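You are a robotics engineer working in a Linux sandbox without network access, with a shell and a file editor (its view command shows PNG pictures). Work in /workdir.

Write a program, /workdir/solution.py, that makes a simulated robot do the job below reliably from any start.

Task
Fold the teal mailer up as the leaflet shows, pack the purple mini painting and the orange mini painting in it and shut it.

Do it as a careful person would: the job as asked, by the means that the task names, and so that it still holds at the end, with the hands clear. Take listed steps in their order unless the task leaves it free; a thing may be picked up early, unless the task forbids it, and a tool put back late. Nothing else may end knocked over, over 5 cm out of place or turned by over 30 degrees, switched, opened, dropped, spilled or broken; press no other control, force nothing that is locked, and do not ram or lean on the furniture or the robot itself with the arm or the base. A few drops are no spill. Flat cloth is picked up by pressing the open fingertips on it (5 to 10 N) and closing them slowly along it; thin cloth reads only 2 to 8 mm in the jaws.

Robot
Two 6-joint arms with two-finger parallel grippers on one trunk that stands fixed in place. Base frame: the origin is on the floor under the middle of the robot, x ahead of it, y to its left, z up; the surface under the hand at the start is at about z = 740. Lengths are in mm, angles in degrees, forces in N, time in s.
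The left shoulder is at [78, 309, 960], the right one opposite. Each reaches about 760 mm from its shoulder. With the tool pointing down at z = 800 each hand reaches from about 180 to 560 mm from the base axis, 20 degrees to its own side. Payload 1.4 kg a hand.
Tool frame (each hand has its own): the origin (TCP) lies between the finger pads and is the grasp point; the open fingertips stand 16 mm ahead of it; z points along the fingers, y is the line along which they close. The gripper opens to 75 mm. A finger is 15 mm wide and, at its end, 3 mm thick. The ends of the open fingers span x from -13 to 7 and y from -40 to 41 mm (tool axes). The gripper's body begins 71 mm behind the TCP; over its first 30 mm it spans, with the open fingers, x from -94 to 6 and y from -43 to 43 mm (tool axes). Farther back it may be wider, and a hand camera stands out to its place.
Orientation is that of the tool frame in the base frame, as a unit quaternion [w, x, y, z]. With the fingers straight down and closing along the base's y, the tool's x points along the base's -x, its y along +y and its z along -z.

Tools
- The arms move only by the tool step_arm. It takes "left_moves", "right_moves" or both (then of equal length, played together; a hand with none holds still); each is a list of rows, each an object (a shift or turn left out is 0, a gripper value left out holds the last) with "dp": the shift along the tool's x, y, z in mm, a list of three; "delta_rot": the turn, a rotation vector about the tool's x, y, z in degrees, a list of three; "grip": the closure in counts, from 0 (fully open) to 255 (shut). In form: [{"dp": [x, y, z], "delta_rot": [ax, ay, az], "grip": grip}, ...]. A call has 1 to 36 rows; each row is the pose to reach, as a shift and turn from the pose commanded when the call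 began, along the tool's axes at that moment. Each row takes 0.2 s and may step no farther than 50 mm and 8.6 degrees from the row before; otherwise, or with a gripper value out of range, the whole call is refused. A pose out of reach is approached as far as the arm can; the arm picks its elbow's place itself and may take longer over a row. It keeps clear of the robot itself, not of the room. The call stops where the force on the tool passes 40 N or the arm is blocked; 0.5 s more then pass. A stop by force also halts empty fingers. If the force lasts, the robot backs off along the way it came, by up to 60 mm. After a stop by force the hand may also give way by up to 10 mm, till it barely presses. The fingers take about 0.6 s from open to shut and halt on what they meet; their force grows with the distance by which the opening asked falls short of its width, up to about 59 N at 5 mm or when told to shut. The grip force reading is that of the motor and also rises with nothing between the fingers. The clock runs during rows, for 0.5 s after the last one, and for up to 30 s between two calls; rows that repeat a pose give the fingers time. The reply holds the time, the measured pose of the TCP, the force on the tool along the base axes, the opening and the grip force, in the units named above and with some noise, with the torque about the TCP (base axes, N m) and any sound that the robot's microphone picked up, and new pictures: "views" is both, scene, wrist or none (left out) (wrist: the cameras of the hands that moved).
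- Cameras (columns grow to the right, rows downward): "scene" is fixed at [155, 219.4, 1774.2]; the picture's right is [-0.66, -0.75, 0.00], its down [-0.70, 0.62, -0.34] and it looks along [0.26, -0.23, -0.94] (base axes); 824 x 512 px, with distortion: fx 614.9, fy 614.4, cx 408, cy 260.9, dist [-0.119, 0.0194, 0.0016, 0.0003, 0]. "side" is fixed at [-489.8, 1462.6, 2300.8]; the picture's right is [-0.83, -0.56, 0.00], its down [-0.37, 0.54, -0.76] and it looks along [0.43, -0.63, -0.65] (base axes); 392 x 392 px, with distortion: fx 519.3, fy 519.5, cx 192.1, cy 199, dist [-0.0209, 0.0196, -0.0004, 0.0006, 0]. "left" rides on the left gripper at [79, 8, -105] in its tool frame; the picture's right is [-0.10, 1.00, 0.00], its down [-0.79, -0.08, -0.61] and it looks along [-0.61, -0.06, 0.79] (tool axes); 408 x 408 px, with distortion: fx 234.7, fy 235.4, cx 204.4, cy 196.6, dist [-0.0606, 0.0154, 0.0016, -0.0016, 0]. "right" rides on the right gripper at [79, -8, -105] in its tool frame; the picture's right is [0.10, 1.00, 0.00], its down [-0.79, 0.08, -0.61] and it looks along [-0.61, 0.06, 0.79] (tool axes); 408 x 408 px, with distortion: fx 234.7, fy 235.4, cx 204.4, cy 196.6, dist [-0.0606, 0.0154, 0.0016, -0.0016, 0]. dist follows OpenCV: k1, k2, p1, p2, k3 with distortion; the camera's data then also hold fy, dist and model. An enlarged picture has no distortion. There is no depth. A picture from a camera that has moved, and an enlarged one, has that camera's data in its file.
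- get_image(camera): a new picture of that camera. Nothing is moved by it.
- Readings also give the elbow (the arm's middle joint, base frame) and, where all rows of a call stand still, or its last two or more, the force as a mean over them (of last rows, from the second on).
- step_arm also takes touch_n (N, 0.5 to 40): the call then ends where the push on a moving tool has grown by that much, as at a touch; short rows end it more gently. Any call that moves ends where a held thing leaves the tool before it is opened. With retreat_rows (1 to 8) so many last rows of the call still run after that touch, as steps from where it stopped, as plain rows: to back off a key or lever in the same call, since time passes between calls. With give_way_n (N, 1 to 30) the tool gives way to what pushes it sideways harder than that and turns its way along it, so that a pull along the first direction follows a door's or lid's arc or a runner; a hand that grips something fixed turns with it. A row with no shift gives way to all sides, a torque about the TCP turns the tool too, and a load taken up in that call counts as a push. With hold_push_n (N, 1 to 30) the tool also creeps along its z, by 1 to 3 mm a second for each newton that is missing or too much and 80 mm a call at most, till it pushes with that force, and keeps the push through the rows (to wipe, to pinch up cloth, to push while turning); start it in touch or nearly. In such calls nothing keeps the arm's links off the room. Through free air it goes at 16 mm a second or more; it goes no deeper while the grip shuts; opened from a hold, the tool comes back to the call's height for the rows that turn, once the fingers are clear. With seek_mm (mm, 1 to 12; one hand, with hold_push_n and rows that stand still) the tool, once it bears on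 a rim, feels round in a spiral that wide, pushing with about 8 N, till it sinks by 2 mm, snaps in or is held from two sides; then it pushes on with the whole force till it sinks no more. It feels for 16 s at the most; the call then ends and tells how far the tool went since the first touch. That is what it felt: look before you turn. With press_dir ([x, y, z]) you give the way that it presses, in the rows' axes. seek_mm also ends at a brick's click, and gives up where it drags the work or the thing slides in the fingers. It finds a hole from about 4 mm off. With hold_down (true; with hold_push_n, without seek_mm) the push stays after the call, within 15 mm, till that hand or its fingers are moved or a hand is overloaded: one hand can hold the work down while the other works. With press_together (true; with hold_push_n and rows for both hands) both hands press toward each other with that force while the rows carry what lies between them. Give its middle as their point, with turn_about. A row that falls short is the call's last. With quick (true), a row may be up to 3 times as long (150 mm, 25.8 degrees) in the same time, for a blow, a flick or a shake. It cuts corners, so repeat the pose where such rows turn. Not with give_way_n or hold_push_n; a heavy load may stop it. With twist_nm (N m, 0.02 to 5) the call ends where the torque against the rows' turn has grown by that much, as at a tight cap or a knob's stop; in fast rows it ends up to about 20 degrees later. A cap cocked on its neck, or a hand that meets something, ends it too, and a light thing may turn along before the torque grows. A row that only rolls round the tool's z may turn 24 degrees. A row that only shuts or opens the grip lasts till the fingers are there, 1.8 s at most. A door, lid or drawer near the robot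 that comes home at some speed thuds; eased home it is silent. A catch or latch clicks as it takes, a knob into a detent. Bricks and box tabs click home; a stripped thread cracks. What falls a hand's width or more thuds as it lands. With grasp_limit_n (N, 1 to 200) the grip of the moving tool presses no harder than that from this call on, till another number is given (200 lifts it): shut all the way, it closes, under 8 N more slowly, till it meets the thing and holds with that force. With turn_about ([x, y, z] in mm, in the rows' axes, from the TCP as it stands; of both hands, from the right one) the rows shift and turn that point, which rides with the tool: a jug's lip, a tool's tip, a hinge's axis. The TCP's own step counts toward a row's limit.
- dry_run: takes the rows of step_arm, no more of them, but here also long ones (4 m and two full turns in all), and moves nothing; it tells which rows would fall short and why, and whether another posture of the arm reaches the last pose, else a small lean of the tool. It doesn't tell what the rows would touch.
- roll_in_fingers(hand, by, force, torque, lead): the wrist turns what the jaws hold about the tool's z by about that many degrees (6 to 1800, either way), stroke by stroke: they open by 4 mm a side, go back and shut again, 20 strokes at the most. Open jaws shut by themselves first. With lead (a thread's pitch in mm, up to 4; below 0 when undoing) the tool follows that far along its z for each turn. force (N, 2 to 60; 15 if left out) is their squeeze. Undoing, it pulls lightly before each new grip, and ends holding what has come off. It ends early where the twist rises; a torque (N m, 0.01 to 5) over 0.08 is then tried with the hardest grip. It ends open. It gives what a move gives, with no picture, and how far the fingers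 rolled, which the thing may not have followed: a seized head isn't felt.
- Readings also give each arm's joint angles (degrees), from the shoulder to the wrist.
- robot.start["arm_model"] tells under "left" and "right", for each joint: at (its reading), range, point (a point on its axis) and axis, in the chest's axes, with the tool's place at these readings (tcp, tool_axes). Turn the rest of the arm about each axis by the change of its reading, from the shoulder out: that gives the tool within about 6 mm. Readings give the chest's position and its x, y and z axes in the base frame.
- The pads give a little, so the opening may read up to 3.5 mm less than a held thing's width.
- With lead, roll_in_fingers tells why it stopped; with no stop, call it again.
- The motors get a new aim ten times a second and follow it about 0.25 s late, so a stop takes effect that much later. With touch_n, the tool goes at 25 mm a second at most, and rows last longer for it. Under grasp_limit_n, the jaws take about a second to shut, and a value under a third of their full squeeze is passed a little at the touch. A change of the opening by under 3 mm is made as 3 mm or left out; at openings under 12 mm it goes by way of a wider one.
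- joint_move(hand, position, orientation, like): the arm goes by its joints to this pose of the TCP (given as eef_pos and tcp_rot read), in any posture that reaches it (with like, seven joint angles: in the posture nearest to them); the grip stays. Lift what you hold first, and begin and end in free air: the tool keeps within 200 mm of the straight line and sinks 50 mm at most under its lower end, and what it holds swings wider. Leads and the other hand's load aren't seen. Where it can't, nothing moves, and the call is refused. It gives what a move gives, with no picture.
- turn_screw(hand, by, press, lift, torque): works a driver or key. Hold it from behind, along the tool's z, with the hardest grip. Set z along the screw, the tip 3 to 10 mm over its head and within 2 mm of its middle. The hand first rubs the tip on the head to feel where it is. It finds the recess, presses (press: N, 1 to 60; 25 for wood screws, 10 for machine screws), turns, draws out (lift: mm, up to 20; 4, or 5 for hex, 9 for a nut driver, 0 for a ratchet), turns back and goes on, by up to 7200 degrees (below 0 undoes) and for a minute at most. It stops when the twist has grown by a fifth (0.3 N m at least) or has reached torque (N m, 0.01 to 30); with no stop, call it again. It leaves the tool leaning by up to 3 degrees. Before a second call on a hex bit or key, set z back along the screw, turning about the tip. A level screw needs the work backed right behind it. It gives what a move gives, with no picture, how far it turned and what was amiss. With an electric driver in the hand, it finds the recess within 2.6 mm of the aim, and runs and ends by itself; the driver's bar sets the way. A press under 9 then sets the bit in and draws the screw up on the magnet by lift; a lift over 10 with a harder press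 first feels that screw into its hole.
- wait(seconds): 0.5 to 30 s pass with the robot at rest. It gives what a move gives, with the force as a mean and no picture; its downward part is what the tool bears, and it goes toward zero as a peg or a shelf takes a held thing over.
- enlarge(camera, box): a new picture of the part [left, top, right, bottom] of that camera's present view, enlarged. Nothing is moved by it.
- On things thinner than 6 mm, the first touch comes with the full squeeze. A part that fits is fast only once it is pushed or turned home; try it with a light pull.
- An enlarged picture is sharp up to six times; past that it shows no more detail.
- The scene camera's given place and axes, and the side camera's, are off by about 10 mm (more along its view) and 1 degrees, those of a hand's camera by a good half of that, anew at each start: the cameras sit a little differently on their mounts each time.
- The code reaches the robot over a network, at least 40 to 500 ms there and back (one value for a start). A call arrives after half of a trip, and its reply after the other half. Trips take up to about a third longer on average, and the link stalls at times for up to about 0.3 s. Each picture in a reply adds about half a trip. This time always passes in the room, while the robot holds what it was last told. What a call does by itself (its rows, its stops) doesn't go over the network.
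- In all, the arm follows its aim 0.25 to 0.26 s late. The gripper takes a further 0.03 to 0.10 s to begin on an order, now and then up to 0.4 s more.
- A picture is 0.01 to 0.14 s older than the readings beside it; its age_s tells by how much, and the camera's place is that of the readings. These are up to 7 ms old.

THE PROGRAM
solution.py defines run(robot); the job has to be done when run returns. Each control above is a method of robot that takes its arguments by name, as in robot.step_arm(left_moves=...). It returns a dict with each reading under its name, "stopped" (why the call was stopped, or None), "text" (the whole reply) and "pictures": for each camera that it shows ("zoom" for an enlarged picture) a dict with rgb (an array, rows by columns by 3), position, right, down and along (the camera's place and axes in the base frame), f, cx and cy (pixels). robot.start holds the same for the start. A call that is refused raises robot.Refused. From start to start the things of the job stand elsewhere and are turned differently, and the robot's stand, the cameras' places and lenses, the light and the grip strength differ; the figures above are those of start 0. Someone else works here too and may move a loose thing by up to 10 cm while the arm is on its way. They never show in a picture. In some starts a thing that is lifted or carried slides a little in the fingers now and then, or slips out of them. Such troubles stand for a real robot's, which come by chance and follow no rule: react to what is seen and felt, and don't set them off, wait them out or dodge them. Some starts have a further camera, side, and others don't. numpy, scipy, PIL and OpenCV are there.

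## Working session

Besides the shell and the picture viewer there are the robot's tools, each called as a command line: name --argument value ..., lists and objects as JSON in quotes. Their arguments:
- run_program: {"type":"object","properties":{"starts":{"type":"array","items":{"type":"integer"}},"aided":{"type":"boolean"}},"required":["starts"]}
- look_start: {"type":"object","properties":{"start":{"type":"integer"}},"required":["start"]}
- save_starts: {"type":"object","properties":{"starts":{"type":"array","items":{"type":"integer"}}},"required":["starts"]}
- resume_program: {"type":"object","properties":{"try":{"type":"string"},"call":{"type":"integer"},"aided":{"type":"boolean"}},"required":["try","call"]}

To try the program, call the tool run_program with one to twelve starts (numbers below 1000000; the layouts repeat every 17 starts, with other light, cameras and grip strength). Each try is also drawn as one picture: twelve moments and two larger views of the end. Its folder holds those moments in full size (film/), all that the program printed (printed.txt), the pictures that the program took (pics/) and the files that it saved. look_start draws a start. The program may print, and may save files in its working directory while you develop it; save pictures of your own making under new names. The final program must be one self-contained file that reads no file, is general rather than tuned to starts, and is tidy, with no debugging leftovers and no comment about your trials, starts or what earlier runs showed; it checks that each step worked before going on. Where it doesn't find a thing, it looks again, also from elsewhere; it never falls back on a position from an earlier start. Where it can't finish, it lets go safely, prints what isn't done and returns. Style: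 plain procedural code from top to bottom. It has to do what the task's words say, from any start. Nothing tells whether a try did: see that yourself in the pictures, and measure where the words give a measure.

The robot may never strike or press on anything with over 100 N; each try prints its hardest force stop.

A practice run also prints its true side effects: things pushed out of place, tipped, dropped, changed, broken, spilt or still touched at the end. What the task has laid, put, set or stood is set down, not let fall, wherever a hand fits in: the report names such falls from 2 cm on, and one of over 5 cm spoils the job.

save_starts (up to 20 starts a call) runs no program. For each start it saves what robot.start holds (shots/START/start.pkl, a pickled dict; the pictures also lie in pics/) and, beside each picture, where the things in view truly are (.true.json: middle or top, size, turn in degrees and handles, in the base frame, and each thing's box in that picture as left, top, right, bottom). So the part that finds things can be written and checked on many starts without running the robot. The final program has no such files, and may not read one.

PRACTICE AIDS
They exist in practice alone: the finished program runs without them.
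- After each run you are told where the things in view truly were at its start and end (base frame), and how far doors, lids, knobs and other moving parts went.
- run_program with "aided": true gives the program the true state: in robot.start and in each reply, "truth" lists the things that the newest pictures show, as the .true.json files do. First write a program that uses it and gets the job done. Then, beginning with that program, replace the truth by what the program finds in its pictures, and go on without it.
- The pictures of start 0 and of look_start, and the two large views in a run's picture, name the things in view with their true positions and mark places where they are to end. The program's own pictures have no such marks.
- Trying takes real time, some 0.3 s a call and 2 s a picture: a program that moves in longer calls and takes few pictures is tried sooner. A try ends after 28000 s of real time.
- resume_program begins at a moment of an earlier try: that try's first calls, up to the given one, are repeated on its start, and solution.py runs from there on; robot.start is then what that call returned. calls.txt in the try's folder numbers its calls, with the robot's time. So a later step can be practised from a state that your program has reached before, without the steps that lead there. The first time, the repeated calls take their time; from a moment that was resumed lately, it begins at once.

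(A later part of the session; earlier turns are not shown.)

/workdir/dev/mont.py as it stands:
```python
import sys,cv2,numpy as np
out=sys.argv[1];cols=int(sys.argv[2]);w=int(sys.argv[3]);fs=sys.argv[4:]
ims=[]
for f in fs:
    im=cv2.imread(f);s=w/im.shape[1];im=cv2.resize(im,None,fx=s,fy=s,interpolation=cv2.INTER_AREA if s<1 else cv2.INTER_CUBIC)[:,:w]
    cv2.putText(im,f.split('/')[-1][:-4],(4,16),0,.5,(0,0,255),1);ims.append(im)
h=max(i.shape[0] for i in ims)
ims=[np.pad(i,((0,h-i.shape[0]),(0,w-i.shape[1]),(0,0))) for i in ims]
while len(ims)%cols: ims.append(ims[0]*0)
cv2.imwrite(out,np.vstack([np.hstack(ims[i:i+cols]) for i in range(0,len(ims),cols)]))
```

```bash
cd /workdir; md5sum solution.py; ls -la runs/104_start116/film; ls runs/104_start116/pics | grep png | sed -n 1,200p | tr '\n' ' '; echo; sed -n 300,375p runs/104_start116/calls.txt | tr '\n' ';'; echo; grep -n "^def " solution.py | sed -n 40,200p | cut -c1-90
```

```text
050b834321fd8a96c04df1f5640be160  solution.py
total 3016
drwxr-xr-x 2 agent agent   4096 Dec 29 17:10 .
drwxr-xr-x 4 agent agent   4096 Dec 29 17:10 ..
-rw-r--r-- 1 agent agent 270264 Jan  1  1970 00_0s.png
-rw-r--r-- 1 agent agent 257581 Jan  1  1970 01_51s.png
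-rw-r--r-- 1 agent agent 255933 Jan  1  1970 02_84s.png
-rw-r--r-- 1 agent agent 254120 Jan  1  1970 03_158s.png
-rw-r--r-- 1 agent agent 247984 Jan  1  1970 04_247s.png
-rw-r--r-- 1 agent agent 248612 Jan  1  1970 05_391s.png
-rw-r--r-- 1 agent agent 252337 Jan  1  1970 06_572s.png
-rw-r--r-- 1 agent agent 244200 Jan  1  1970 07_705s.png
-rw-r--r-- 1 agent agent 246673 Jan  1  1970 08_878s.png
-rw-r--r-- 1 agent agent 247201 Jan  1  1970 09_1144s.png
-rw-r--r-- 1 agent agent 268364 Jan  1  1970 10_1363s.png
-rw-r--r-- 1 agent agent 265729 Jan  1  1970 11_1681s.png
000_left.png 000_right.png 000_scene.png 000_side.png 003_left.png 004_right.png 005_scene.png 008_left.png 010_left.png 013_left.png 015_left.png 018_left.png 020_left.png 023_left.png 025_left.png 028_left.png 032_right.png 034_right.png 036_right.png 039_right.png 041_right.png 044_right.png 046_right.png 049_right.png 051_right.png 057_left.png 058_right.png 059_scene.png 060_right.png 061_scene.png 062_right.png 063_right.png 064_scene.png 067_right.png 086_right.png 087_right.png 088_right.png 090_right.png 107_right.png 108_right.png 109_right.png 110_right.png 113_right.png 129_right.png 130_right.png 134_right.png 159_right.png 163_right.png 187_right.png 191_right.png 218_right.png 220_right.png 222_right.png 242_right.png 258_right.png 293_right.png 295_right.png 307_right.png 309_right.png 328_right.png 330_right.png 349_right.png 351_right.png 370_right.png 391_right.png 433_right.png 435_right.png 445_right.png 474_right.png 476_right.png 518_right.png 521_left.png 563_left.png 567_right.png 581_right.png 635_right.png 638_left.png 696_left.png 699_right.png 710_right.png 712_scene.png 713_right.png 715_right.png 730_right.png 733_right.png 735_right.png 737_scene.png 738_right.png 740_right.png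 757_right.png 760_right.png 762_right.png 774_right.png 818_right.png 822_left.png 851_left.png 854_right.png 855_right.png 885_right.png 886_right.png 896_right.png 897_right.png 
300 568.1 s step_arm;301 571.7 s step_arm;302 573.5 s step_arm;303 575.5 s step_arm;304 575.8 s get_image;305 579.3 s step_arm;306 579.6 s get_image;307 581.2 s step_arm;308 582.2 s step_arm;309 583.2 s step_arm;310 584.2 s step_arm;311 586.8 s step_arm;312 588.0 s step_arm;313 589.1 s step_arm;314 590.1 s step_arm;315 594.1 s step_arm;316 599.9 s step_arm;317 602.8 s step_arm;318 608.6 s step_arm;319 619.5 s wait;320 621.7 s step_arm;321 625.3 s step_arm;322 627.1 s step_arm;323 628.9 s step_arm;324 629.2 s get_image;325 635.4 s step_arm;326 636.6 s step_arm;327 637.8 s step_arm;328 638.8 s step_arm;329 642.4 s step_arm;330 646.0 s step_arm;331 648.1 s step_arm;332 649.0 s step_arm;333 650.5 s step_arm;334 652.2 s step_arm;335 653.2 s step_arm;336 654.8 s step_arm;337 656.8 s step_arm;338 664.0 s step_arm;339 667.3 s step_arm;340 668.3 s joint_move;341 669.3 s joint_move;342 675.4 s step_arm;343 675.7 s get_image;344 682.0 s step_arm;345 683.1 s step_arm;346 684.2 s step_arm;347 685.2 s step_arm;348 686.2 s step_arm;349 689.8 s step_arm;350 693.5 s step_arm;351 695.5 s step_arm;352 696.4 s step_arm;353 697.4 s step_arm;354 698.4 s step_arm;355 700.8 s step_arm;356 701.9 s step_arm;357 703.1 s step_arm;358 704.5 s step_arm;359 705.5 s step_arm;360 706.5 s step_arm;361 707.7 s step_arm;362 708.7 s step_arm;363 709.9 s step_arm;364 710.9 s step_arm;365 711.9 s step_arm;366 713.0 s step_arm;367 714.2 s step_arm;368 715.4 s step_arm;369 716.6 s step_arm;370 717.8 s step_arm;371 719.0 s step_arm;372 720.3 s step_arm;373 721.5 s step_arm;374 722.7 s step_arm;375 724.0 s step_arm;
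402:def route(hand, start, goal):
438:def parking(hand):
442:def travel(hand, goal):
453:def park(*hands):
463:def backed(waypoint, distance):
468:def withdraw(hand):
477:def reset_posture(hand):
484:def free_hands():
497:def mirrored(half):
502:def make_panels():
536:def edge_samples(outline):
553:def panel_frames(place, folds):
567:def fold(name):
571:def mailer_points():
580:def at(x, y, z):
585:def along(x, y, z):
592:def camera_of(picture):
599:def shifted(camera, change):
604:def mounted(camera, hand, zero, mount):
611:def photo(name):
621:def project(camera, points):
634:def sample(image, pixels):
639:def tealness(rgb):
643:def card_vote(rgb):
648:def table_grid(centre, reach, cell, height=0):
655:def silhouette(camera, frames):
667:def search_mailer(camera, place, folds, reach, turns):
684:def rim_pixels(camera, name, axes, shift):
694:def match_outline(camera, place, folds, reach):
724:def misfit(camera, place, folds, matches):
732:def fit_outline(model, values, weights, reaches=(24, 14, 8, 4, 3)):
748:def fit_camera(camera, place):
758:def calibration_views(hand, count):
783:def calibrate():
817:def overviews():
823:def find_blank():
839:def measure_table(cameras):
866:def hangs_on(name, ancestor):
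870:def scan_fold(camera, name):
887:def fit_mailer(camera, loose):
906:def shows_card(camera, points):
912:def locate(hand, loose=()):
933:def paint_mask(rgb, colour):
940:def see_painting(camera, colour, height=0):
972:def find_painting(colour):
989:def grasp_room(waypoint):
994:def painting_grasp(place, level=False):
1009:def draw_in(place):
1024:def take_painting(colour, level=False):
1054:def holds_painting():
1058:def set_aside(colour):
1090:def on_blank(place, x, y):
1094:def slide_path(start, goal, count=12):
1107:def fingertip_tracks(hand, corner, path):
1127:def plan_slide(path):
1143:def steer(tracks):
1157:def slide_blank(goal):
1191:def sided(hand, x, y, z):
1196:def pose(hand, point, bearing, lean, roll, width=SHUT, push=(0, 0, 0), tip=TIP):
1206:def wait(seconds):
1210:def carried(waypoint, place):
1216:def go_home(hand, width):
1223:def look(hand, *loose):
1230:def pinch_up(hand, crease, edge, outward, angle, sense, hold=6):
1274:def first_fit(hand, options):
1282:def hold_down(hand, waypoint):
1290:def let_up(hand, height=45):
1295:def behind(name, folds, x, y, force):
1301:def hold_side(hand, ys):
1306:def spatula(hand, point, bearing, lean, roll, push=(0, 0, 0), width=OPEN):
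1312:def back_lifter(angle, force=0.0, x=73):
1320:def lift_back_ear():
1324:def softness(hand):
1331:def sweep(hand, pusher, angles, most=8, slack=5):
1356:def on_panel(name, folds, x, y, slant, width, push=(0, 0, 0), hand="right"):
1363:def start_back_wall():
1383:def stand_back_wall():
1399:def back_pusher(angle, force=0.0, out=0):
1407:def front_pusher(angle, force=0.0, out=0):
1414:def start_front_wall():
1418:def crease_front_wall():
1436:def crease_back_wall():
1450:def ear_pusher(hand, end):
1463:def fold_ear(hand, end):
1476:def side_folds(outer, over, hand="right"):
1482:def straddling(hand, lean, tilt):
1488:def side_roller(hand, backing=96):
1505:def clamp(hand, waypoint, distance, squeeze=GRIP):
1514:def bear_down(hand, press):
1519:def let_go(hand, distance=50, rise=0):
1524:def front_grip(hands, places):
1538:def shift_mailer(goal, hands=SIDE, leeway=8):
1561:def locked(hand):
1565:def right_walls():
1582:def lid_holder(hand, back, width, press=0.0, tipped=0.0):
1590:def hold_lid(hand):
1597:def side_grip(hand, x, lean, width, press=0.0):
1602:def seat_tabs(hand):
1622:def press_side(hand):
1637:def raise_side(hand):
1655:def roll_side(hand):
1687:def packing_place():
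1693:def over_box(x, y, z, width=SHUT, press=0.0):
1697:def round_the_lid():
1703:def packed_place(name, colour):
1714:def pack(colour):
1755:def wing_pusher(hand):
1763:def flap_pusher(angle, force=0.0):
1769:def crease(hand, name, pusher, over, rest, most):
1781:def astride(hand, lid, flap=119, spare=0, force=0.0, ahead=0):
1794:def shut_lid(hand):
1809:def press_lid(hand):
1823:def begin(robot):
1831:def survey():
1848:def work_place():
1855:def folding_place():
1860:def attempt(step, *arguments):
1871:def lay_out():
1875:def raise_back_wall():
1890:def raise_front_wall():
1904:def finish_back_wall():
1915:def turn_ears_in(hand):
1931:def lock_side(hand):
1951:def pack_painting(colour):
1962:def turn_right_wing_in():
1979:def turn_left_wing_in():
1994:def close_lid():
2035:def run(robot):
```

View /workdir/runs/104_start116/film.png

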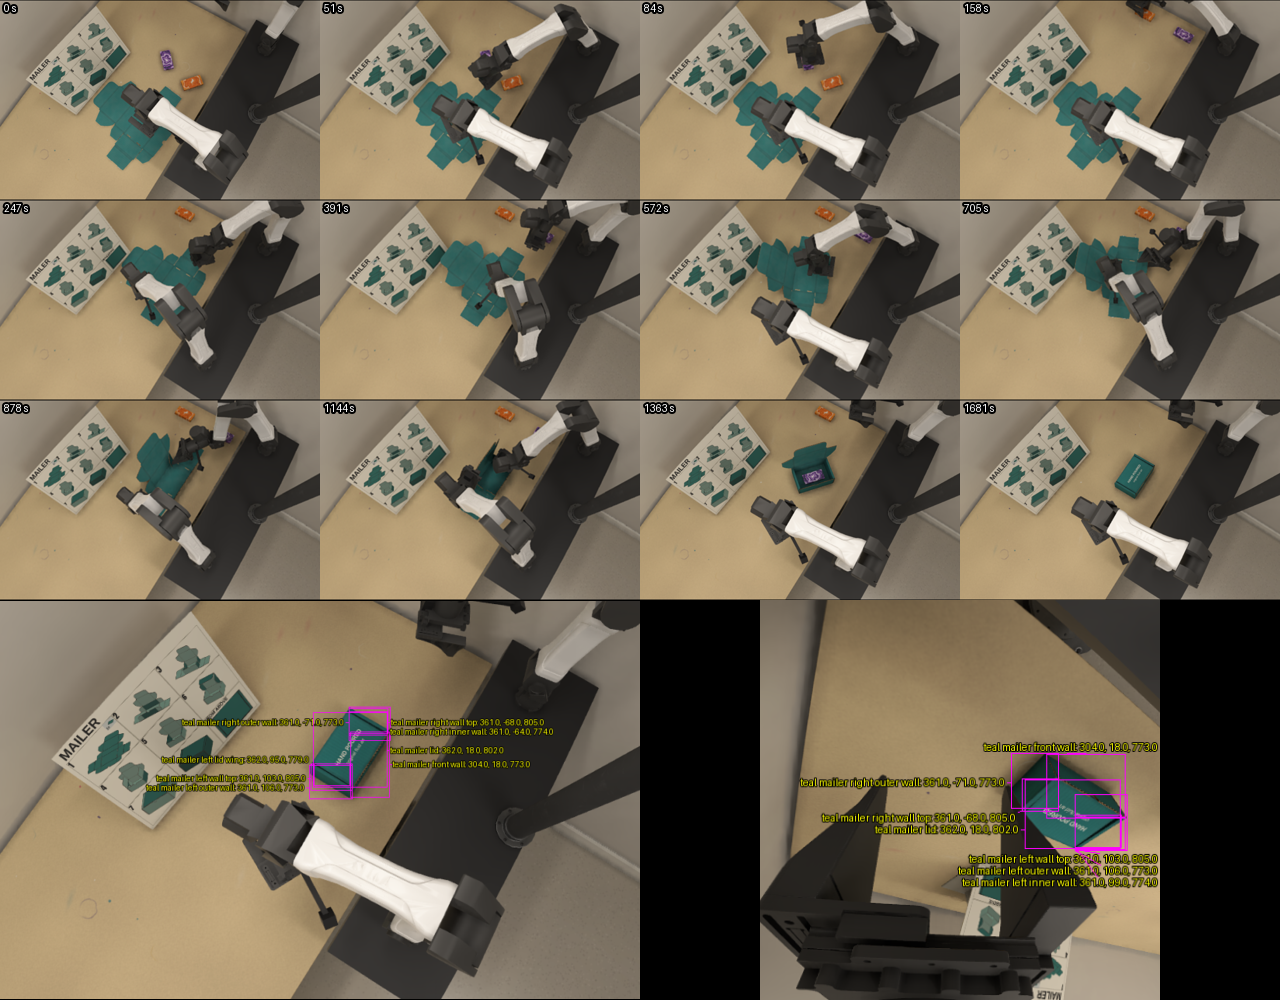

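```bash
cd /workdir; sed -n 1216,1480p solution.py
```

```text
def go_home(hand, width):
    """Go where the hand's camera sees the whole mailer from the side."""
    place = vec(*S["place"][:2], np.clip(S["place"][2], -90, -60))
    lookouts = [pose(hand, (185, y, 165), -15, 15, 155, width) for y in range(-int(np.clip(place[0] - 295, 45, 70)), -150, -15)]
    travel(hand, first_fit(hand, [carried(lookout, place) for lookout in lookouts]))


def look(hand, *loose):
    """Measure the mailer's place and the named folds afresh; the front wall is seen between the open fingers."""
    park(OTHER[hand])
    go_home(hand, OPEN if "front" in loose else SHUT)
    locate(hand, loose)


def pinch_up(hand, crease, edge, outward, angle, sense, hold=6):
    """Start a fold on a flat panel; returns about the angle at which it is left standing.

    One fingertip presses beside the crease while the other closes on the panel's edge;
    the hand then rolls about the crease. sense is 1 if the tool's y is to point outward.
    """
    width = np.linalg.norm(vec(*edge) - vec(*crease)) + 1.5
    line = unit(sided(hand, *(vec(*edge) - vec(*crease)), 0))
    hinge = np.cross(sided(hand, *outward, 0), UP)
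    sense *= -SIDE[hand]
    slip = np.zeros(3)

    def grip(turn, jaws, press, share=0.0, height=0.0, out=0.0):
        """The outer fingertip bears a share of the press."""
        tilt = np.interp(turn, (10, 34), (0, 8))
        axes = rot(hinge * turn) @ tool_axes(-UP, sense * line) @ rot([0, -tilt, 0])
        offset = vec(0, sense * share * width, 0)
        point = at(0, 0, 3 + height) + sided(hand, *edge, 0) + (out - width) * line + slip + axes @ offset
        return way(point, axes, jaws, -press * UP, vec(5, -sense * width / 2, 16) + offset)

    travel(hand, grip(-5, width, 0, 1, 55, 6))
    locate(hand)
    move({hand: [grip(-5, width, 0, 1, 9, 6)]})
    settle(hand)
    against = grip(-5, width, 2, 1, 2, -2)
    move({hand: [grip(-5, width, 0, 1, 3, 6), grip(-5, width, 2, 1, 2, 6), against]}, step=2.5)
    catch_up({hand: against["point"]}, (1, 1, 0))
    slip += (true_tip(hand) - grip(-5, width, 2, 1)["point"]) * (1, 1, 0)
    move({hand: [grip(-2, width, 3, .6), grip(-2, width, 20, .4)]}, step=3, turn=1)
    move({hand: [grip(-2, width - 12, 20, .4)]}, grasp_limit_n=8)
    move({hand: [grip(-.5, width - 12, 20)]}, turn=.2)
    turns = [turn for turn in range(2, angle + 1, 2) if margin(hand, grip(turn, width, 20)) > 0]
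    if not turns:
        raise Trouble("the %s hand can't roll about the crease" % hand)
    move({hand: [grip(turn, width - 12, 20) for turn in turns]}, turn=2, grasp_limit_n=11)
    caught = opening(hand) > width - 11
    wait(hold if caught else .5)
    move({hand: [grip(turn, width - 12, 20) for turn in turns[len(turns) // 2:][::-1]]})
    last = turns[len(turns) // 2]
    move({hand: [grip(last, width + 6, 10), grip(last, width + 6, 0, height=3)]}, grasp_limit_n=200)
    move({hand: [backed(here(hand), 45)]}, step=10)
    return .4 * turns[-1] if caught else 0


def first_fit(hand, options):
    """The first waypoint that the arm reaches with ease, else the one that it reaches best."""
    def ease(waypoint):
        return min(margin(hand, waypoint), margin(hand, raised(waypoint, 30)), 5)

    return max(options, key=ease)


def hold_down(hand, waypoint):
    """Pin the card to the table with the shut fingers."""
    travel(hand, raised(waypoint, 45))
    move({hand: [raised(waypoint, 8)]})
    settle(hand)
    move({hand: [raised(waypoint, 0), waypoint]}, step=3)


def let_up(hand, height=45):
    move({hand: [here(hand, push=-UP), here(hand, 8 * UP)]}, step=4)
    move({hand: [here(hand, (height - 8) * UP)]})


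def behind(name, folds, x, y, force):
    """Point just behind a folded panel, given on the flat blank, and a push on the panel there."""
    axes, shift = panel_frames(np.zeros(3), folds)[name]
    return axes @ vec(x, y, HALF - 5) + shift - TABLE * UP, force * axes[:, 2]


def hold_side(hand, ys):
    """Pin a side wall that still lies flat."""
    hold_down(hand, first_fit(hand, [pose(hand, (146, y, 3), 0, 30, -90, push=(0, 0, -19)) for y in ys]))


def spatula(hand, point, bearing, lean, roll, push=(0, 0, 0), width=OPEN):
    """A waypoint for the tip of the lower finger of an open hand."""
    waypoint = pose(hand, point, bearing, lean, roll, width, push)
    return dict(waypoint, tip=vec(2, -np.sign(waypoint["axes"][2, 1]) * (width / 2 + 1.5), 16))


def back_lifter(angle, force=0.0, x=73):
    point, push = behind("back", {"back": angle}, x, np.interp(angle, (20, 60), (98, 104)), force)
    point[2] = max(point[2], 5)
    bearing, lean, roll = (np.interp(angle, (25, 50, 98), values) for values in (
        (-10, -10, 0), (66, 72, 72), (-90, -105, -145)))
    return spatula("right", point, bearing, lean, roll, push - (.15 * force, 0, 0))


def lift_back_ear():
    S["folds"]["right back ear"] = pinch_up("right", (85, 82), (137.6, 82), (1, 0), 40, -1)


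def softness(hand):
    """Matrix of how many mm the tool's tip gives way for each N."""
    arm = S[hand]
    torques = lever_arms(hand, arm_joints(hand, *arm["pose"])[0], arm["tip"])
    return 1000 * np.radians(torques.T @ (torques * (1 / STIFFNESS + FLEX)[:, None]))


def sweep(hand, pusher, angles, most=8, slack=5):
    """Push a panel round its crease, as hard as it takes for the fingertip to keep to its arc.

    The fingertip may stick to the card within slack of its place before it is dragged along.
    """
    force, drag = 1.0, np.zeros(3)
    for angle in angles:
        for _ in range(3):
            waypoint = pusher(angle, 0)
            normal = unit(pusher(angle, 1)["push"] - waypoint["push"])
            drag -= normal * (normal @ drag)
            drag *= min(1 - slack / 15, (1 + .6 * force) / (np.linalg.norm(drag) + 1e-6))
            move({hand: [dict(waypoint, push=waypoint["push"] + force * normal + drag)]}, step=6)
            lag = waypoint["point"] - true_tip(hand)
            behind_by = lag @ normal
            aside = lag - behind_by * normal
            lag -= aside * min(1, slack / (np.linalg.norm(aside) + 1e-6))
            more = .7 * np.linalg.solve(softness(hand) + np.eye(3), lag)
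            force, drag = np.clip(force + more @ normal, 0, most), drag + more
            if behind_by < 5 or force == most:
                break
        if behind_by > 25:
            raise Trouble("a panel would not give way")


def on_panel(name, folds, x, y, slant, width, push=(0, 0, 0), hand="right"):
    """A waypoint that has a panel between the jaws at a point of the flat blank, the wrist toward a bearing."""
    axes, shift = panel_frames(S["place"], folds)[name]
    back = axes @ vec(-SIDE[hand] * cos(slant), sin(slant), 0)
    return way(axes @ vec(-SIDE[hand] * x, y, HALF) + shift, tool_axes(-back, -SIDE[hand] * axes[:, 2]), width, push)


def start_back_wall():
    """Take the back wall by its ear and bend it off the table."""
    def grip(angle, width, x=100, ear=32, down=0):
        return on_panel("right back ear", {"back": angle, "right back ear": ear}, x, 92, 10, width, -down * UP)

    entry = spatula("right", (150, 90, 5), 5, 60, -90, width=40)
    travel("right", raised(entry, 70))
    move({"right": [entry]})
    settle("right")
    move({"right": [spatula("right", (103, 91, 6), 10, 60, -90, width=40)]}, step=6)
    move({"right": [grip(0, width) for width in (30, 20, 10, 3)]}, step=3)
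    move({"right": [grip(0, SHUT)]}, dwell=3, grasp_limit_n=GRIP)
    move({"right": [grip(angle, SHUT, down=min(3, angle / 8)) for angle in range(5, 56, 5)]}, turn=3)
    wait(6)
    move({"right": [grip(angle, SHUT, down=(angle - 25) / 10) for angle in range(50, 24, -5)]})
    move({"right": [grip(25, 24)]}, dwell=2, grasp_limit_n=200)
    move({"right": [grip(25, 24, x=170)]})
    S["folds"].update({"back": 24, "right back ear": 14})


def stand_back_wall():
    """Lift the back wall by a finger slid under it."""
    hold_down("left", pose("left", (24, -10, 3), -25, 25, 150, push=(0, 0, -19)))
    first = max(5, S["folds"]["back"] - 12)
    travel("right", raised(back_lifter(first, x=160), 70))
    move({"right": [back_lifter(first, x=160)]})
    settle("right")
    move({"right": [back_lifter(first)]}, step=6)
    sweep("right", back_lifter, np.linspace(first + 14, 100, 10))
    wait(6)
    move({"right": [back_lifter(angle) for angle in range(90, 44, -5)]}, step=8)
    move({"right": [here("right", along(90, 0, 10))]})
    let_up("left")
    S["folds"]["back"] = 55


def back_pusher(angle, force=0.0, out=0):
    """Pushes high up, on the lid and its wing, where little force does it."""
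    x, radius, bearing, lean = (np.interp(angle, (50, 75, 100, 125, 145), values) for values in (
        (104, 102, 88, 66, 58), (98, 112, 118, 114, 106), (0, 6, 15, 20, 20), (70, 68, 60, 45, 35)))
    point, push = behind("back", {"back": angle}, x + out, 56.5 + radius, force)
    return pose("right", point, bearing, lean, -90, push=push)


def front_pusher(angle, force=0.0, out=0):
    """Comes in aslant and clear of the table, into which the finger would dig if it were driven straight ahead."""
    radius, lean = (np.interp(angle, (8, 36, 85, 143), values) for values in ((50, 52, 49, 47), (56, 57, 56, 48)))
    point, push = behind("front", {"front": angle}, 52, -56.5 - radius, force)
    return spatula("right", (point[0] - out, point[1] - out, max(point[2], 7)), -45, lean, 108, push)


def start_front_wall():
    S["folds"]["front"] = pinch_up("right", (72, -56.5), (72, -119.3), (0, -1), 50, 1, hold=10)


def crease_front_wall():
    """Bend the front wall far over by a finger slid under its edge, well clear of the ear: bent, that would block it."""
    hold_down("left", pose("left", (0, 32, 3), 0, 42, -165, push=(0, -2, -15)))
    first = max(0, S["folds"]["front"] - 14)
    entry = front_pusher(first, out=21)
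    travel("right", raised(entry, 60))
    move({"right": [entry]}, step=12)
    settle("right")
    move({"right": [front_pusher(first)]}, step=4)
    catch_up({"right": front_pusher(first)["point"]}, (1, 1, 0), 12)
    sweep("right", front_pusher, np.linspace(first + 14, 146, 15))
    wait(8)
    move({"right": [front_pusher(angle) for angle in range(140, 69, -5)]}, step=8)
    move({"right": [here("right", along(25, -5, 50))]})
    let_up("left")
    S["folds"]["front"] = 82


def crease_back_wall():
    """Bend the back wall far over, so that it springs back to upright."""
    hold_side("left", range(-40, 41, 20))
    first = max(30, int(S["folds"]["back"]) - 10)
    travel("right", raised(back_pusher(first, out=50), 40))
    move({"right": [back_pusher(first, out=50), back_pusher(first)]}, step=10)
    sweep("right", back_pusher, np.linspace(first + 15, 144, 11), most=2)
    wait(8)
    move({"right": [back_pusher(angle) for angle in range(140, 74, -5)]}, step=12)
    move({"right": [here("right", along(70, 0, 20))]})
    let_up("left")
    S["folds"]["back"] = 84


def ear_pusher(hand, end):
    name = "right %s ear" % end
    slants = {"back": ((15, 12, 0, -15, -30, -45), (58,) * 6, (-76,) * 6),
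              "front": ((-62, -50, -30, -18, -12, 0), (30, 36, 44, 46, 46, 46), (-82, -70, -60, -60, -58, -42))}[end]

    def pusher(angle, force=0.0):
        folds = {end: S["folds"][end] + 6 * cos(angle), name: angle}
        point, push = behind(name, folds, np.interp(angle, (0, 45), (128, 125)), 84 if end == "back" else -84, force)
        return pose(hand, point, *(np.interp(angle, (0, 45, 75, 100, 125, 155), values) for values in slants), push=push)

    return pusher


def fold_ear(hand, end):
    """Bend an ear far into the box, so that it springs back to the side's line."""
    name, pusher = "%s %s ear" % (hand, end), ear_pusher(hand, end)
    first = S["folds"].get(name, 0) - 14
    travel(hand, backed(pusher(first), 20))
    move({hand: [pusher(first)]}, step=10)
    sweep(hand, pusher, np.linspace(first + 24, 158, 9), most=2.5)
    wait(4)
    move({hand: [pusher(angle) for angle in range(150, 69, -10)]}, step=12)
    move({hand: [backed(here(hand), 40)]})
    S["folds"].update({name: 90, end: min(S["folds"][end], 66)})


def side_folds(outer, over, hand="right"):
    """Folds of a side whose inner wall is turned by an angle against its outer wall."""
    top = np.interp(over, (20, 60, 180), (0, 22, 90))
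    return {hand + " outer": outer, hand + " top": top, hand + " inner": over - top}
```

```bash
cd /workdir; sed -n 1823,2045p solution.py
```

```text
def begin(robot):
    S.update({"robot": robot, "reply": robot.start, "clicks": 0, "folds": {}, "locked": set(), "packed": [],
              "scene error": np.zeros(6)})
    for hand in SIDE:
        S[hand] = dict(zero=np.zeros(6), mount=np.zeros(6), tip=TIP)
        take_over(hand)


def survey():
    """Find the blank, calibrate the arms and cameras on it, and measure the table."""
    for _ in range(3):
        find_blank()
        cameras = calibrate()
        if cameras:
            break
    else:
        raise Trouble("the arms could not be calibrated")
    left, right, scene = overviews()
    fitted, _, agree, _ = fit_camera(scene, S["place"])
    if agree > 60:
        shift = (fitted["position"] - scene["position"]) @ scene["axes"]
        S["scene error"] = np.r_[rotvec(scene["axes"].T @ fitted["axes"]), shift]
    measure_table(cameras + [left, right, shifted(scene, S["scene error"])])


def work_place():
    """Where the folding begins: front wall to the robot, and the lid clear of the far things."""
    table = S["table"]
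    x = np.clip(max(min(350, table["far"] - 295), table["near"] + 80), 292, 375)
    return vec(x, max(-335, table["right"] + 80) + 355, -90)


def folding_place():
    """Where both arms reach their sides of the box."""
    return vec(366, 20, -90)


def attempt(step, *arguments):
    """Do a step; if it goes wrong, free the hands and begin it again."""
    for _ in range(3):
        try:
            return step(*arguments)
        except Trouble as trouble:
            print("trying again, as", trouble)
            free_hands()
    return step(*arguments)


def lay_out():
    slide_blank(work_place())


def raise_back_wall():
    """Get the back wall off the table: first its ear, then the wall by the ear, then by a finger under it."""
    for _ in range(8):
        look("right", "back", "right back ear")
        if fold("back") > 36:
            return
        if fold("back") > 12:
            stand_back_wall()
        elif fold("right back ear") > 11:
            start_back_wall()
        else:
            lift_back_ear()
    raise Trouble("the back wall would not come up")


def raise_front_wall():
    """Pinch the front wall up and crease it."""
    for _ in range(7):
        look("right", "front", "back", "right back ear")
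        if fold("front") > 73:
            return
        shift_mailer(vec(max(407, S["table"]["near"] + 120), work_place()[1], -65), leeway=30)
        if fold("front") > 14:
            crease_front_wall()
        else:
            start_front_wall()
    raise Trouble("the front wall would not come up")


def finish_back_wall():
    """Crease the back wall till it stays upright."""
    for _ in range(4):
        look("right", "back", "right back ear")
        if fold("back") > 72:
            return
        shift_mailer(folding_place())
        crease_back_wall()
    raise Trouble("the back wall would not stay up")


def turn_ears_in(hand):
    """Crease both ears of one side while the other hand holds the mailer down."""
    ears = {end: "%s %s ear" % (hand, end) for end in ("back", "front")}
    for _ in range(4):
        look(hand, "front", "back", *ears.values())
        ends = [end for end, name in ears.items() if fold(name) < 68]
        if not ends:
            return
        shift_mailer(folding_place())
        hold_side(OTHER[hand], (0, -20))
        for end in ends:
            fold_ear(hand, end)
        let_up(OTHER[hand])
    raise Trouble("the %s ears would not stay in" % hand)


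def lock_side(hand):
    """Roll one side over its ears till its tabs have clicked and it is seen to stand."""
    outer = hand + " outer"
    for _ in range(5):
        look(hand, *([] if S["locked"] else ["front", "back"]), *([outer] if outer in S["folds"] else []))
        if fold(outer) > 70:
            S["folds"].update(side_folds(90, 180, hand))
            if locked(hand):
                return
        elif fold(hand + " inner") > 45:
            S["folds"].update(side_folds(fold(outer), 107, hand))
            S["locked"].discard(hand)
        shift_mailer(folding_place())
        if not S["locked"] and min(fold("front"), fold("back")) < 77 and fold(outer) <= 70:
            right_walls()
            look(hand, "front", "back")
        roll_side(hand)
    raise Trouble("the %s side would not lock" % hand)


def pack_painting(colour):
    """Turn the box to the right arm and lay a painting in it."""
    look("right")
    for _ in range(6):
        shift_mailer(packing_place(), ["right"])
        if pack(colour):
            S["packed"].append(colour)
            return
    raise Trouble("the %s painting did not get into the box" % colour)


def turn_right_wing_in():
    """Crease the right wing and the flap while the left hand holds the lid."""
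    for _ in range(4):
        look("right", "lid", "flap", "right wing")
        if fold("right wing") > 77 and fold("flap") > 50:
            return
        shift_mailer(folding_place(), ["right"])
        clamp("left", on_panel("lid", S["folds"], 62, 190, 20, 44, hand="left"), 85, 40)
        bear_down("left", 12)
        if fold("right wing") <= 77:
            crease("right", "right wing", wing_pusher("right"), 162, 92, 5.5)
        if fold("flap") <= 50:
            crease("right", "flap", flap_pusher, 112, 63, 6)
        let_go("left", 85)
    raise Trouble("the lid's right wing and flap would not stay in")


def turn_left_wing_in():
    """Crease the left wing while the right hand holds the front wall."""
    for _ in range(4):
        look("left", "lid", "left wing")
        if fold("left wing") > 77:
            return
        shift_mailer(folding_place(), ["right"])
        park("left")
        clamp("right", pose("right", (30, -57, 44), 0, 46, -180, 32), 45, 40)
        bear_down("right", 14)
        crease("left", "left wing", wing_pusher("left"), 163, 92, 5.5)
        let_go("right", 10, 45)
    raise Trouble("the lid's left wing would not stay in")


def close_lid():
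    """Swing the lid down, press it home, and see that it stays there with its flap inside."""
    pressed = False
    for _ in range(5):
        look("right", "lid")
        if fold("lid") > 72:
            if shows_card(photo("right"), [(x, -70, 30) for x in range(-40, 41, 10)]):
                raise Trouble("the flap is outside the front wall")
            if pressed and fold("lid") > 82:
                return
            pressed = press_lid("right")
        else:
            pressed = False
            locate("right", ["flap"])
            if fold("lid") < 15:
                shift_mailer(folding_place(), ["right"], leeway=25)
            shut_lid("left")
    raise Trouble("the lid would not shut")


STEPS = [
    ("finding the mailer", survey),
    ("laying the purple painting aside", set_aside, "purple"),
    ("laying the orange painting aside", set_aside, "orange"),
    ("laying the blank out", lay_out),
    ("lifting the back wall", raise_back_wall),
    ("folding the front wall up", raise_front_wall),
    ("folding the back wall up", finish_back_wall),
    ("folding the right ears in", turn_ears_in, "right"),
    ("folding the left ears in", turn_ears_in, "left"),
    ("locking the right side", lock_side, "right"),
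    ("locking the left side", lock_side, "left"),
    ("packing the purple painting", pack_painting, "purple"),
    ("packing the orange painting", pack_painting, "orange"),
    ("folding the right wing and the flap in", turn_right_wing_in),
    ("folding the left wing in", turn_left_wing_in),
    ("shutting the lid", close_lid),
    ("taking the hands away", park, "left", "right"),
]


def run(robot):
    begin(robot)
    for index, (_, step, *arguments) in enumerate(STEPS):
        try:
            attempt(step, *arguments)
        except Trouble as trouble:
            print("stopped, as", trouble)
            print("not done:", "; ".join(entry[0] for entry in STEPS[index:]))
            free_hands()
            return
    print("the mailer is folded, packed and shut")
```

```bash
cd /workdir/dev; P=../runs/104_start116/pics; python3 mont.py /tmp/m116.png 4 320 $P/293_right.png $P/307_right.png $P/309_right.png $P/328_right.png $P/330_right.png $P/349_right.png $P/351_right.png $P/370_right.png; grep -n "get_image" ../runs/104_start116/calls.txt | sed -n 30,70p | tr '\n' ';'
```

```text
55:55 84.7 s get_image;70:70 111.1 s get_image;71:71 111.5 s get_image;72:72 112.0 s get_image;74:74 114.2 s get_image;88:88 132.8 s get_image;89:89 133.3 s get_image;90:90 133.7 s get_image;91:91 134.2 s get_image;93:93 138.3 s get_image;107:107 163.3 s get_image;108:108 163.8 s get_image;111:111 172.7 s get_image;133:133 205.2 s get_image;136:136 211.5 s get_image;158:158 239.4 s get_image;161:161 247.1 s get_image;186:186 278.1 s get_image;188:188 282.7 s get_image;190:190 290.1 s get_image;207:207 340.1 s get_image;221:221 380.9 s get_image;253:253 451.7 s get_image;255:255 454.2 s get_image;266:266 480.7 s get_image;268:268 484.0 s get_image;285:285 523.7 s get_image;287:287 527.5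 s get_image;304:304 575.8 s get_image;306:306 579.6 s get_image;324:324 629.2 s get_image;343:343 675.7 s get_image;383:383 751.0 s get_image;385:385 753.8 s get_image;395:395 773.0 s get_image;422:422 837.1 s get_image;424:424 839.7 s get_image;464:464 927.9 s get_image;467:467 937.5 s get_image;508:508 1024.9 s get_image;511:511 1034.9 s get_image;
```

View /tmp/m116.png

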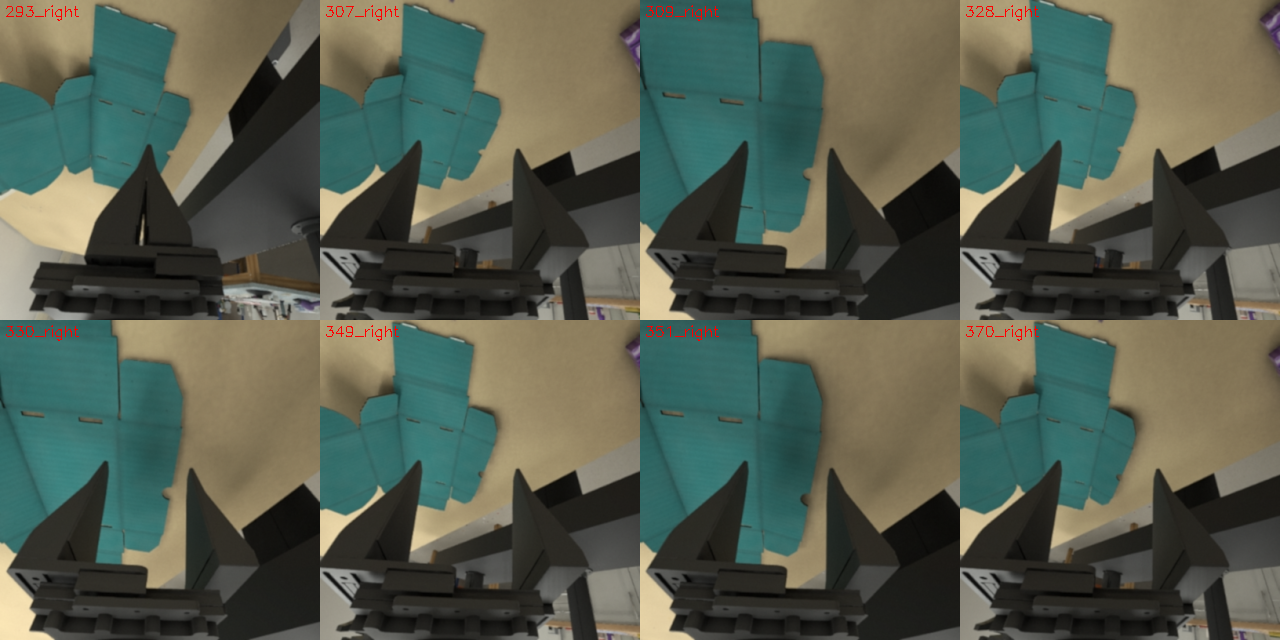

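```bash
cd /workdir; sed -n 438,495p solution.py; sed -n 1500,1562p solution.py; cat runs/104_start116/pics/330_right.json | head -c 900
```

```text
def parking(hand):
    return way((290, 35 + 295 * SIDE[hand], 960), rot(-25 * SIDE[hand] * UP) @ rot([0, -5, 0]) @ DOWN, OPEN)


def travel(hand, goal):
    """Take a hand through free air to a goal, by way of its parking place if need be."""
    lack, path = route(hand, here(hand), goal)
    if lack > 8:
        stop = dict(parking(hand), width=None)
        legs = route(hand, here(hand), stop), route(hand, stop, goal)
        if max(legs[0][0], legs[1][0]) < lack - 3:
            path = legs[0][1] + legs[1][1]
    move({hand: path}, step=36, turn=7, grasp_limit_n=200)


def park(*hands):
    """Take hands that are not there yet to their parking places, the one with the freer way first."""
    away = [hand for hand in hands
            if np.linalg.norm(here(hand)["point"] - parking(hand)["point"]) > 5 or opening(hand) < OPEN - 3]
    if len(away) > 1:
        away.sort(key=lambda hand: route(hand, here(hand), parking(hand))[0])
    for hand in away:
        travel(hand, parking(hand))


def backed(waypoint, distance):
    """The waypoint drawn back along the fingers, without its push."""
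    return dict(waypoint, point=waypoint["point"] - distance * waypoint["axes"][:, 2], push=np.zeros(3))


def withdraw(hand):
    """Set down or let go of whatever the hand is at, and draw it back as far as the arm allows."""
    while hand == "right" and holds_painting() and TABLE + 5 < true_tip(hand)[2] < here(hand)["point"][2] + 8:
        move({hand: [here(hand, -4 * UP)]})
    open_up(hand, min(OPEN, opening(hand) + 20))
    ways = [backed(here(hand), 60), raised(backed(here(hand), 30), 40), raised(here(hand), 50), here(hand)]
    move({hand: [max(ways, key=lambda waypoint: min(margin(hand, waypoint), 2))]}, step=12)


def reset_posture(hand):
    """Bring the arm's posture and the robot's commanded pose back in line with the plan."""
    tcp, axes = S[hand]["command"]
    x, y, z, w = Rotation.from_matrix(axes).as_quat()
    call("joint_move", hand=hand, position=tcp.tolist(), orientation=[w, x, y, z])


def free_hands():
    """After a step has gone wrong, bring both hands to their parking places; one that holds the mailer down lets go last."""
    hands = sorted(("right", "left"), key=lambda hand: S[hand]["push"][2] < -2)
    for act in (withdraw, park, park, reset_posture):
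        for hand in hands:
            try:
                act(hand)
            except Trouble as trouble:
                print("while freeing the %s hand, %s" % (hand, trouble))


# ---------------------------------------------------------------- the mailer's shape
        return way(at(0, 0, 0) + sided(hand, *upper), axes, width, sided(hand, *push), tip)

    return pusher


def clamp(hand, waypoint, distance, squeeze=GRIP):
    """Close the jaws on a standing panel, coming from a distance along the fingers."""
    travel(hand, backed(waypoint, distance))
    move({hand: [waypoint]}, step=12)
    move({hand: [dict(waypoint, width=SHUT)]}, dwell=4, grasp_limit_n=squeeze)
    if opening(hand) < .8:
        raise Trouble("the %s hand missed the card" % hand)


def bear_down(hand, press):
    """Press the mailer on the table by the panel that the hand holds."""
    move({hand: [here(hand, push=-press * UP)]})


def let_go(hand, distance=50, rise=0):
    open_up(hand, 32)
    move({hand: [raised(backed(here(hand), distance), rise)]})


def front_grip(hands, places):
    """A hand (one of hands, if possible) that can follow the standing front wall to all the places, and its grip."""
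    def ease(option):
        hand, grasp = option
        parked = hand_balls(OTHER[hand], parking(OTHER[hand]), OPEN)
        waypoints = [raised(carried(grasp, place), z) for place in places for z in (0, 40)]
        room = min(min(margin(hand, w), 8 + arm_gap(hand_balls(hand, w, 40), parked) / 2) for w in waypoints)
        return room if hand in hands else min(room, 1)

    axes, shift = panel_frames(S["place"], {"front": np.clip(fold("front"), 76, 87)})["front"]
    return max(((hand, way(axes @ vec(-28 * sense, -98, HALF) + shift, tool_axes(axes[:, 1], sense * axes[:, 2]), 40))
                for hand in SIDE for sense in (1, -1)), key=ease)


def shift_mailer(goal, hands=SIDE, leeway=8):
    """Slide the mailer to a place by its front wall, or by the back wall's ear while the front wall is down."""
    for _ in range(5):
        x, y, turn = S["place"] - goal
        if -8 < x < leeway and abs(y) < 22 and abs(wrap(turn)) < 5:
            return
        places = np.linspace(S["place"], vec(*goal[:2], S["place"][2] + wrap(goal[2] - S["place"][2])), 6)
        if fold("front") > 64 or fold("back") > 64 or fold("right back ear") > 45:
            hand, grasp = front_grip(hands, places)
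        else:
            slant = np.interp(fold("back"), (36, 64), (1, 17))
            hand, grasp = "right", on_panel("right back ear", {"back": fold("back"), "right back ear": 32}, 114, 92, slant, 46)
        park(OTHER[hand])
        clamp(hand, grasp, 50)
        path = [dict(carried(grasp, place), width=SHUT, push=-UP) for place in places]
        move({hand: path}, step=8)
        catch_up({hand: path[-1]["point"]}, (1, 1, 0), 15)
        let_go(hand)
        S["place"] = places[-1]
        look(hand, *([] if locked("right") else ["front", "back"]))
    raise Trouble("the mailer could not be slid into place")


def locked(hand):
    return hand in S["locked"]
{"position": [379.1, -152.1, 907.0], "right": [-0.8815, -0.4716, -0.0214], "down": [-0.3783, 0.6786, 0.6296], "along": [-0.2824, 0.5631, -0.7766], "f": 234.7, "cx": 204.4, "cy": 196.6, "fy": 235.4, "dist": [-0.0606, 0.0154, 0.0016, -0.0016, 0], "model": "radial", "age_s": 0.1}
```

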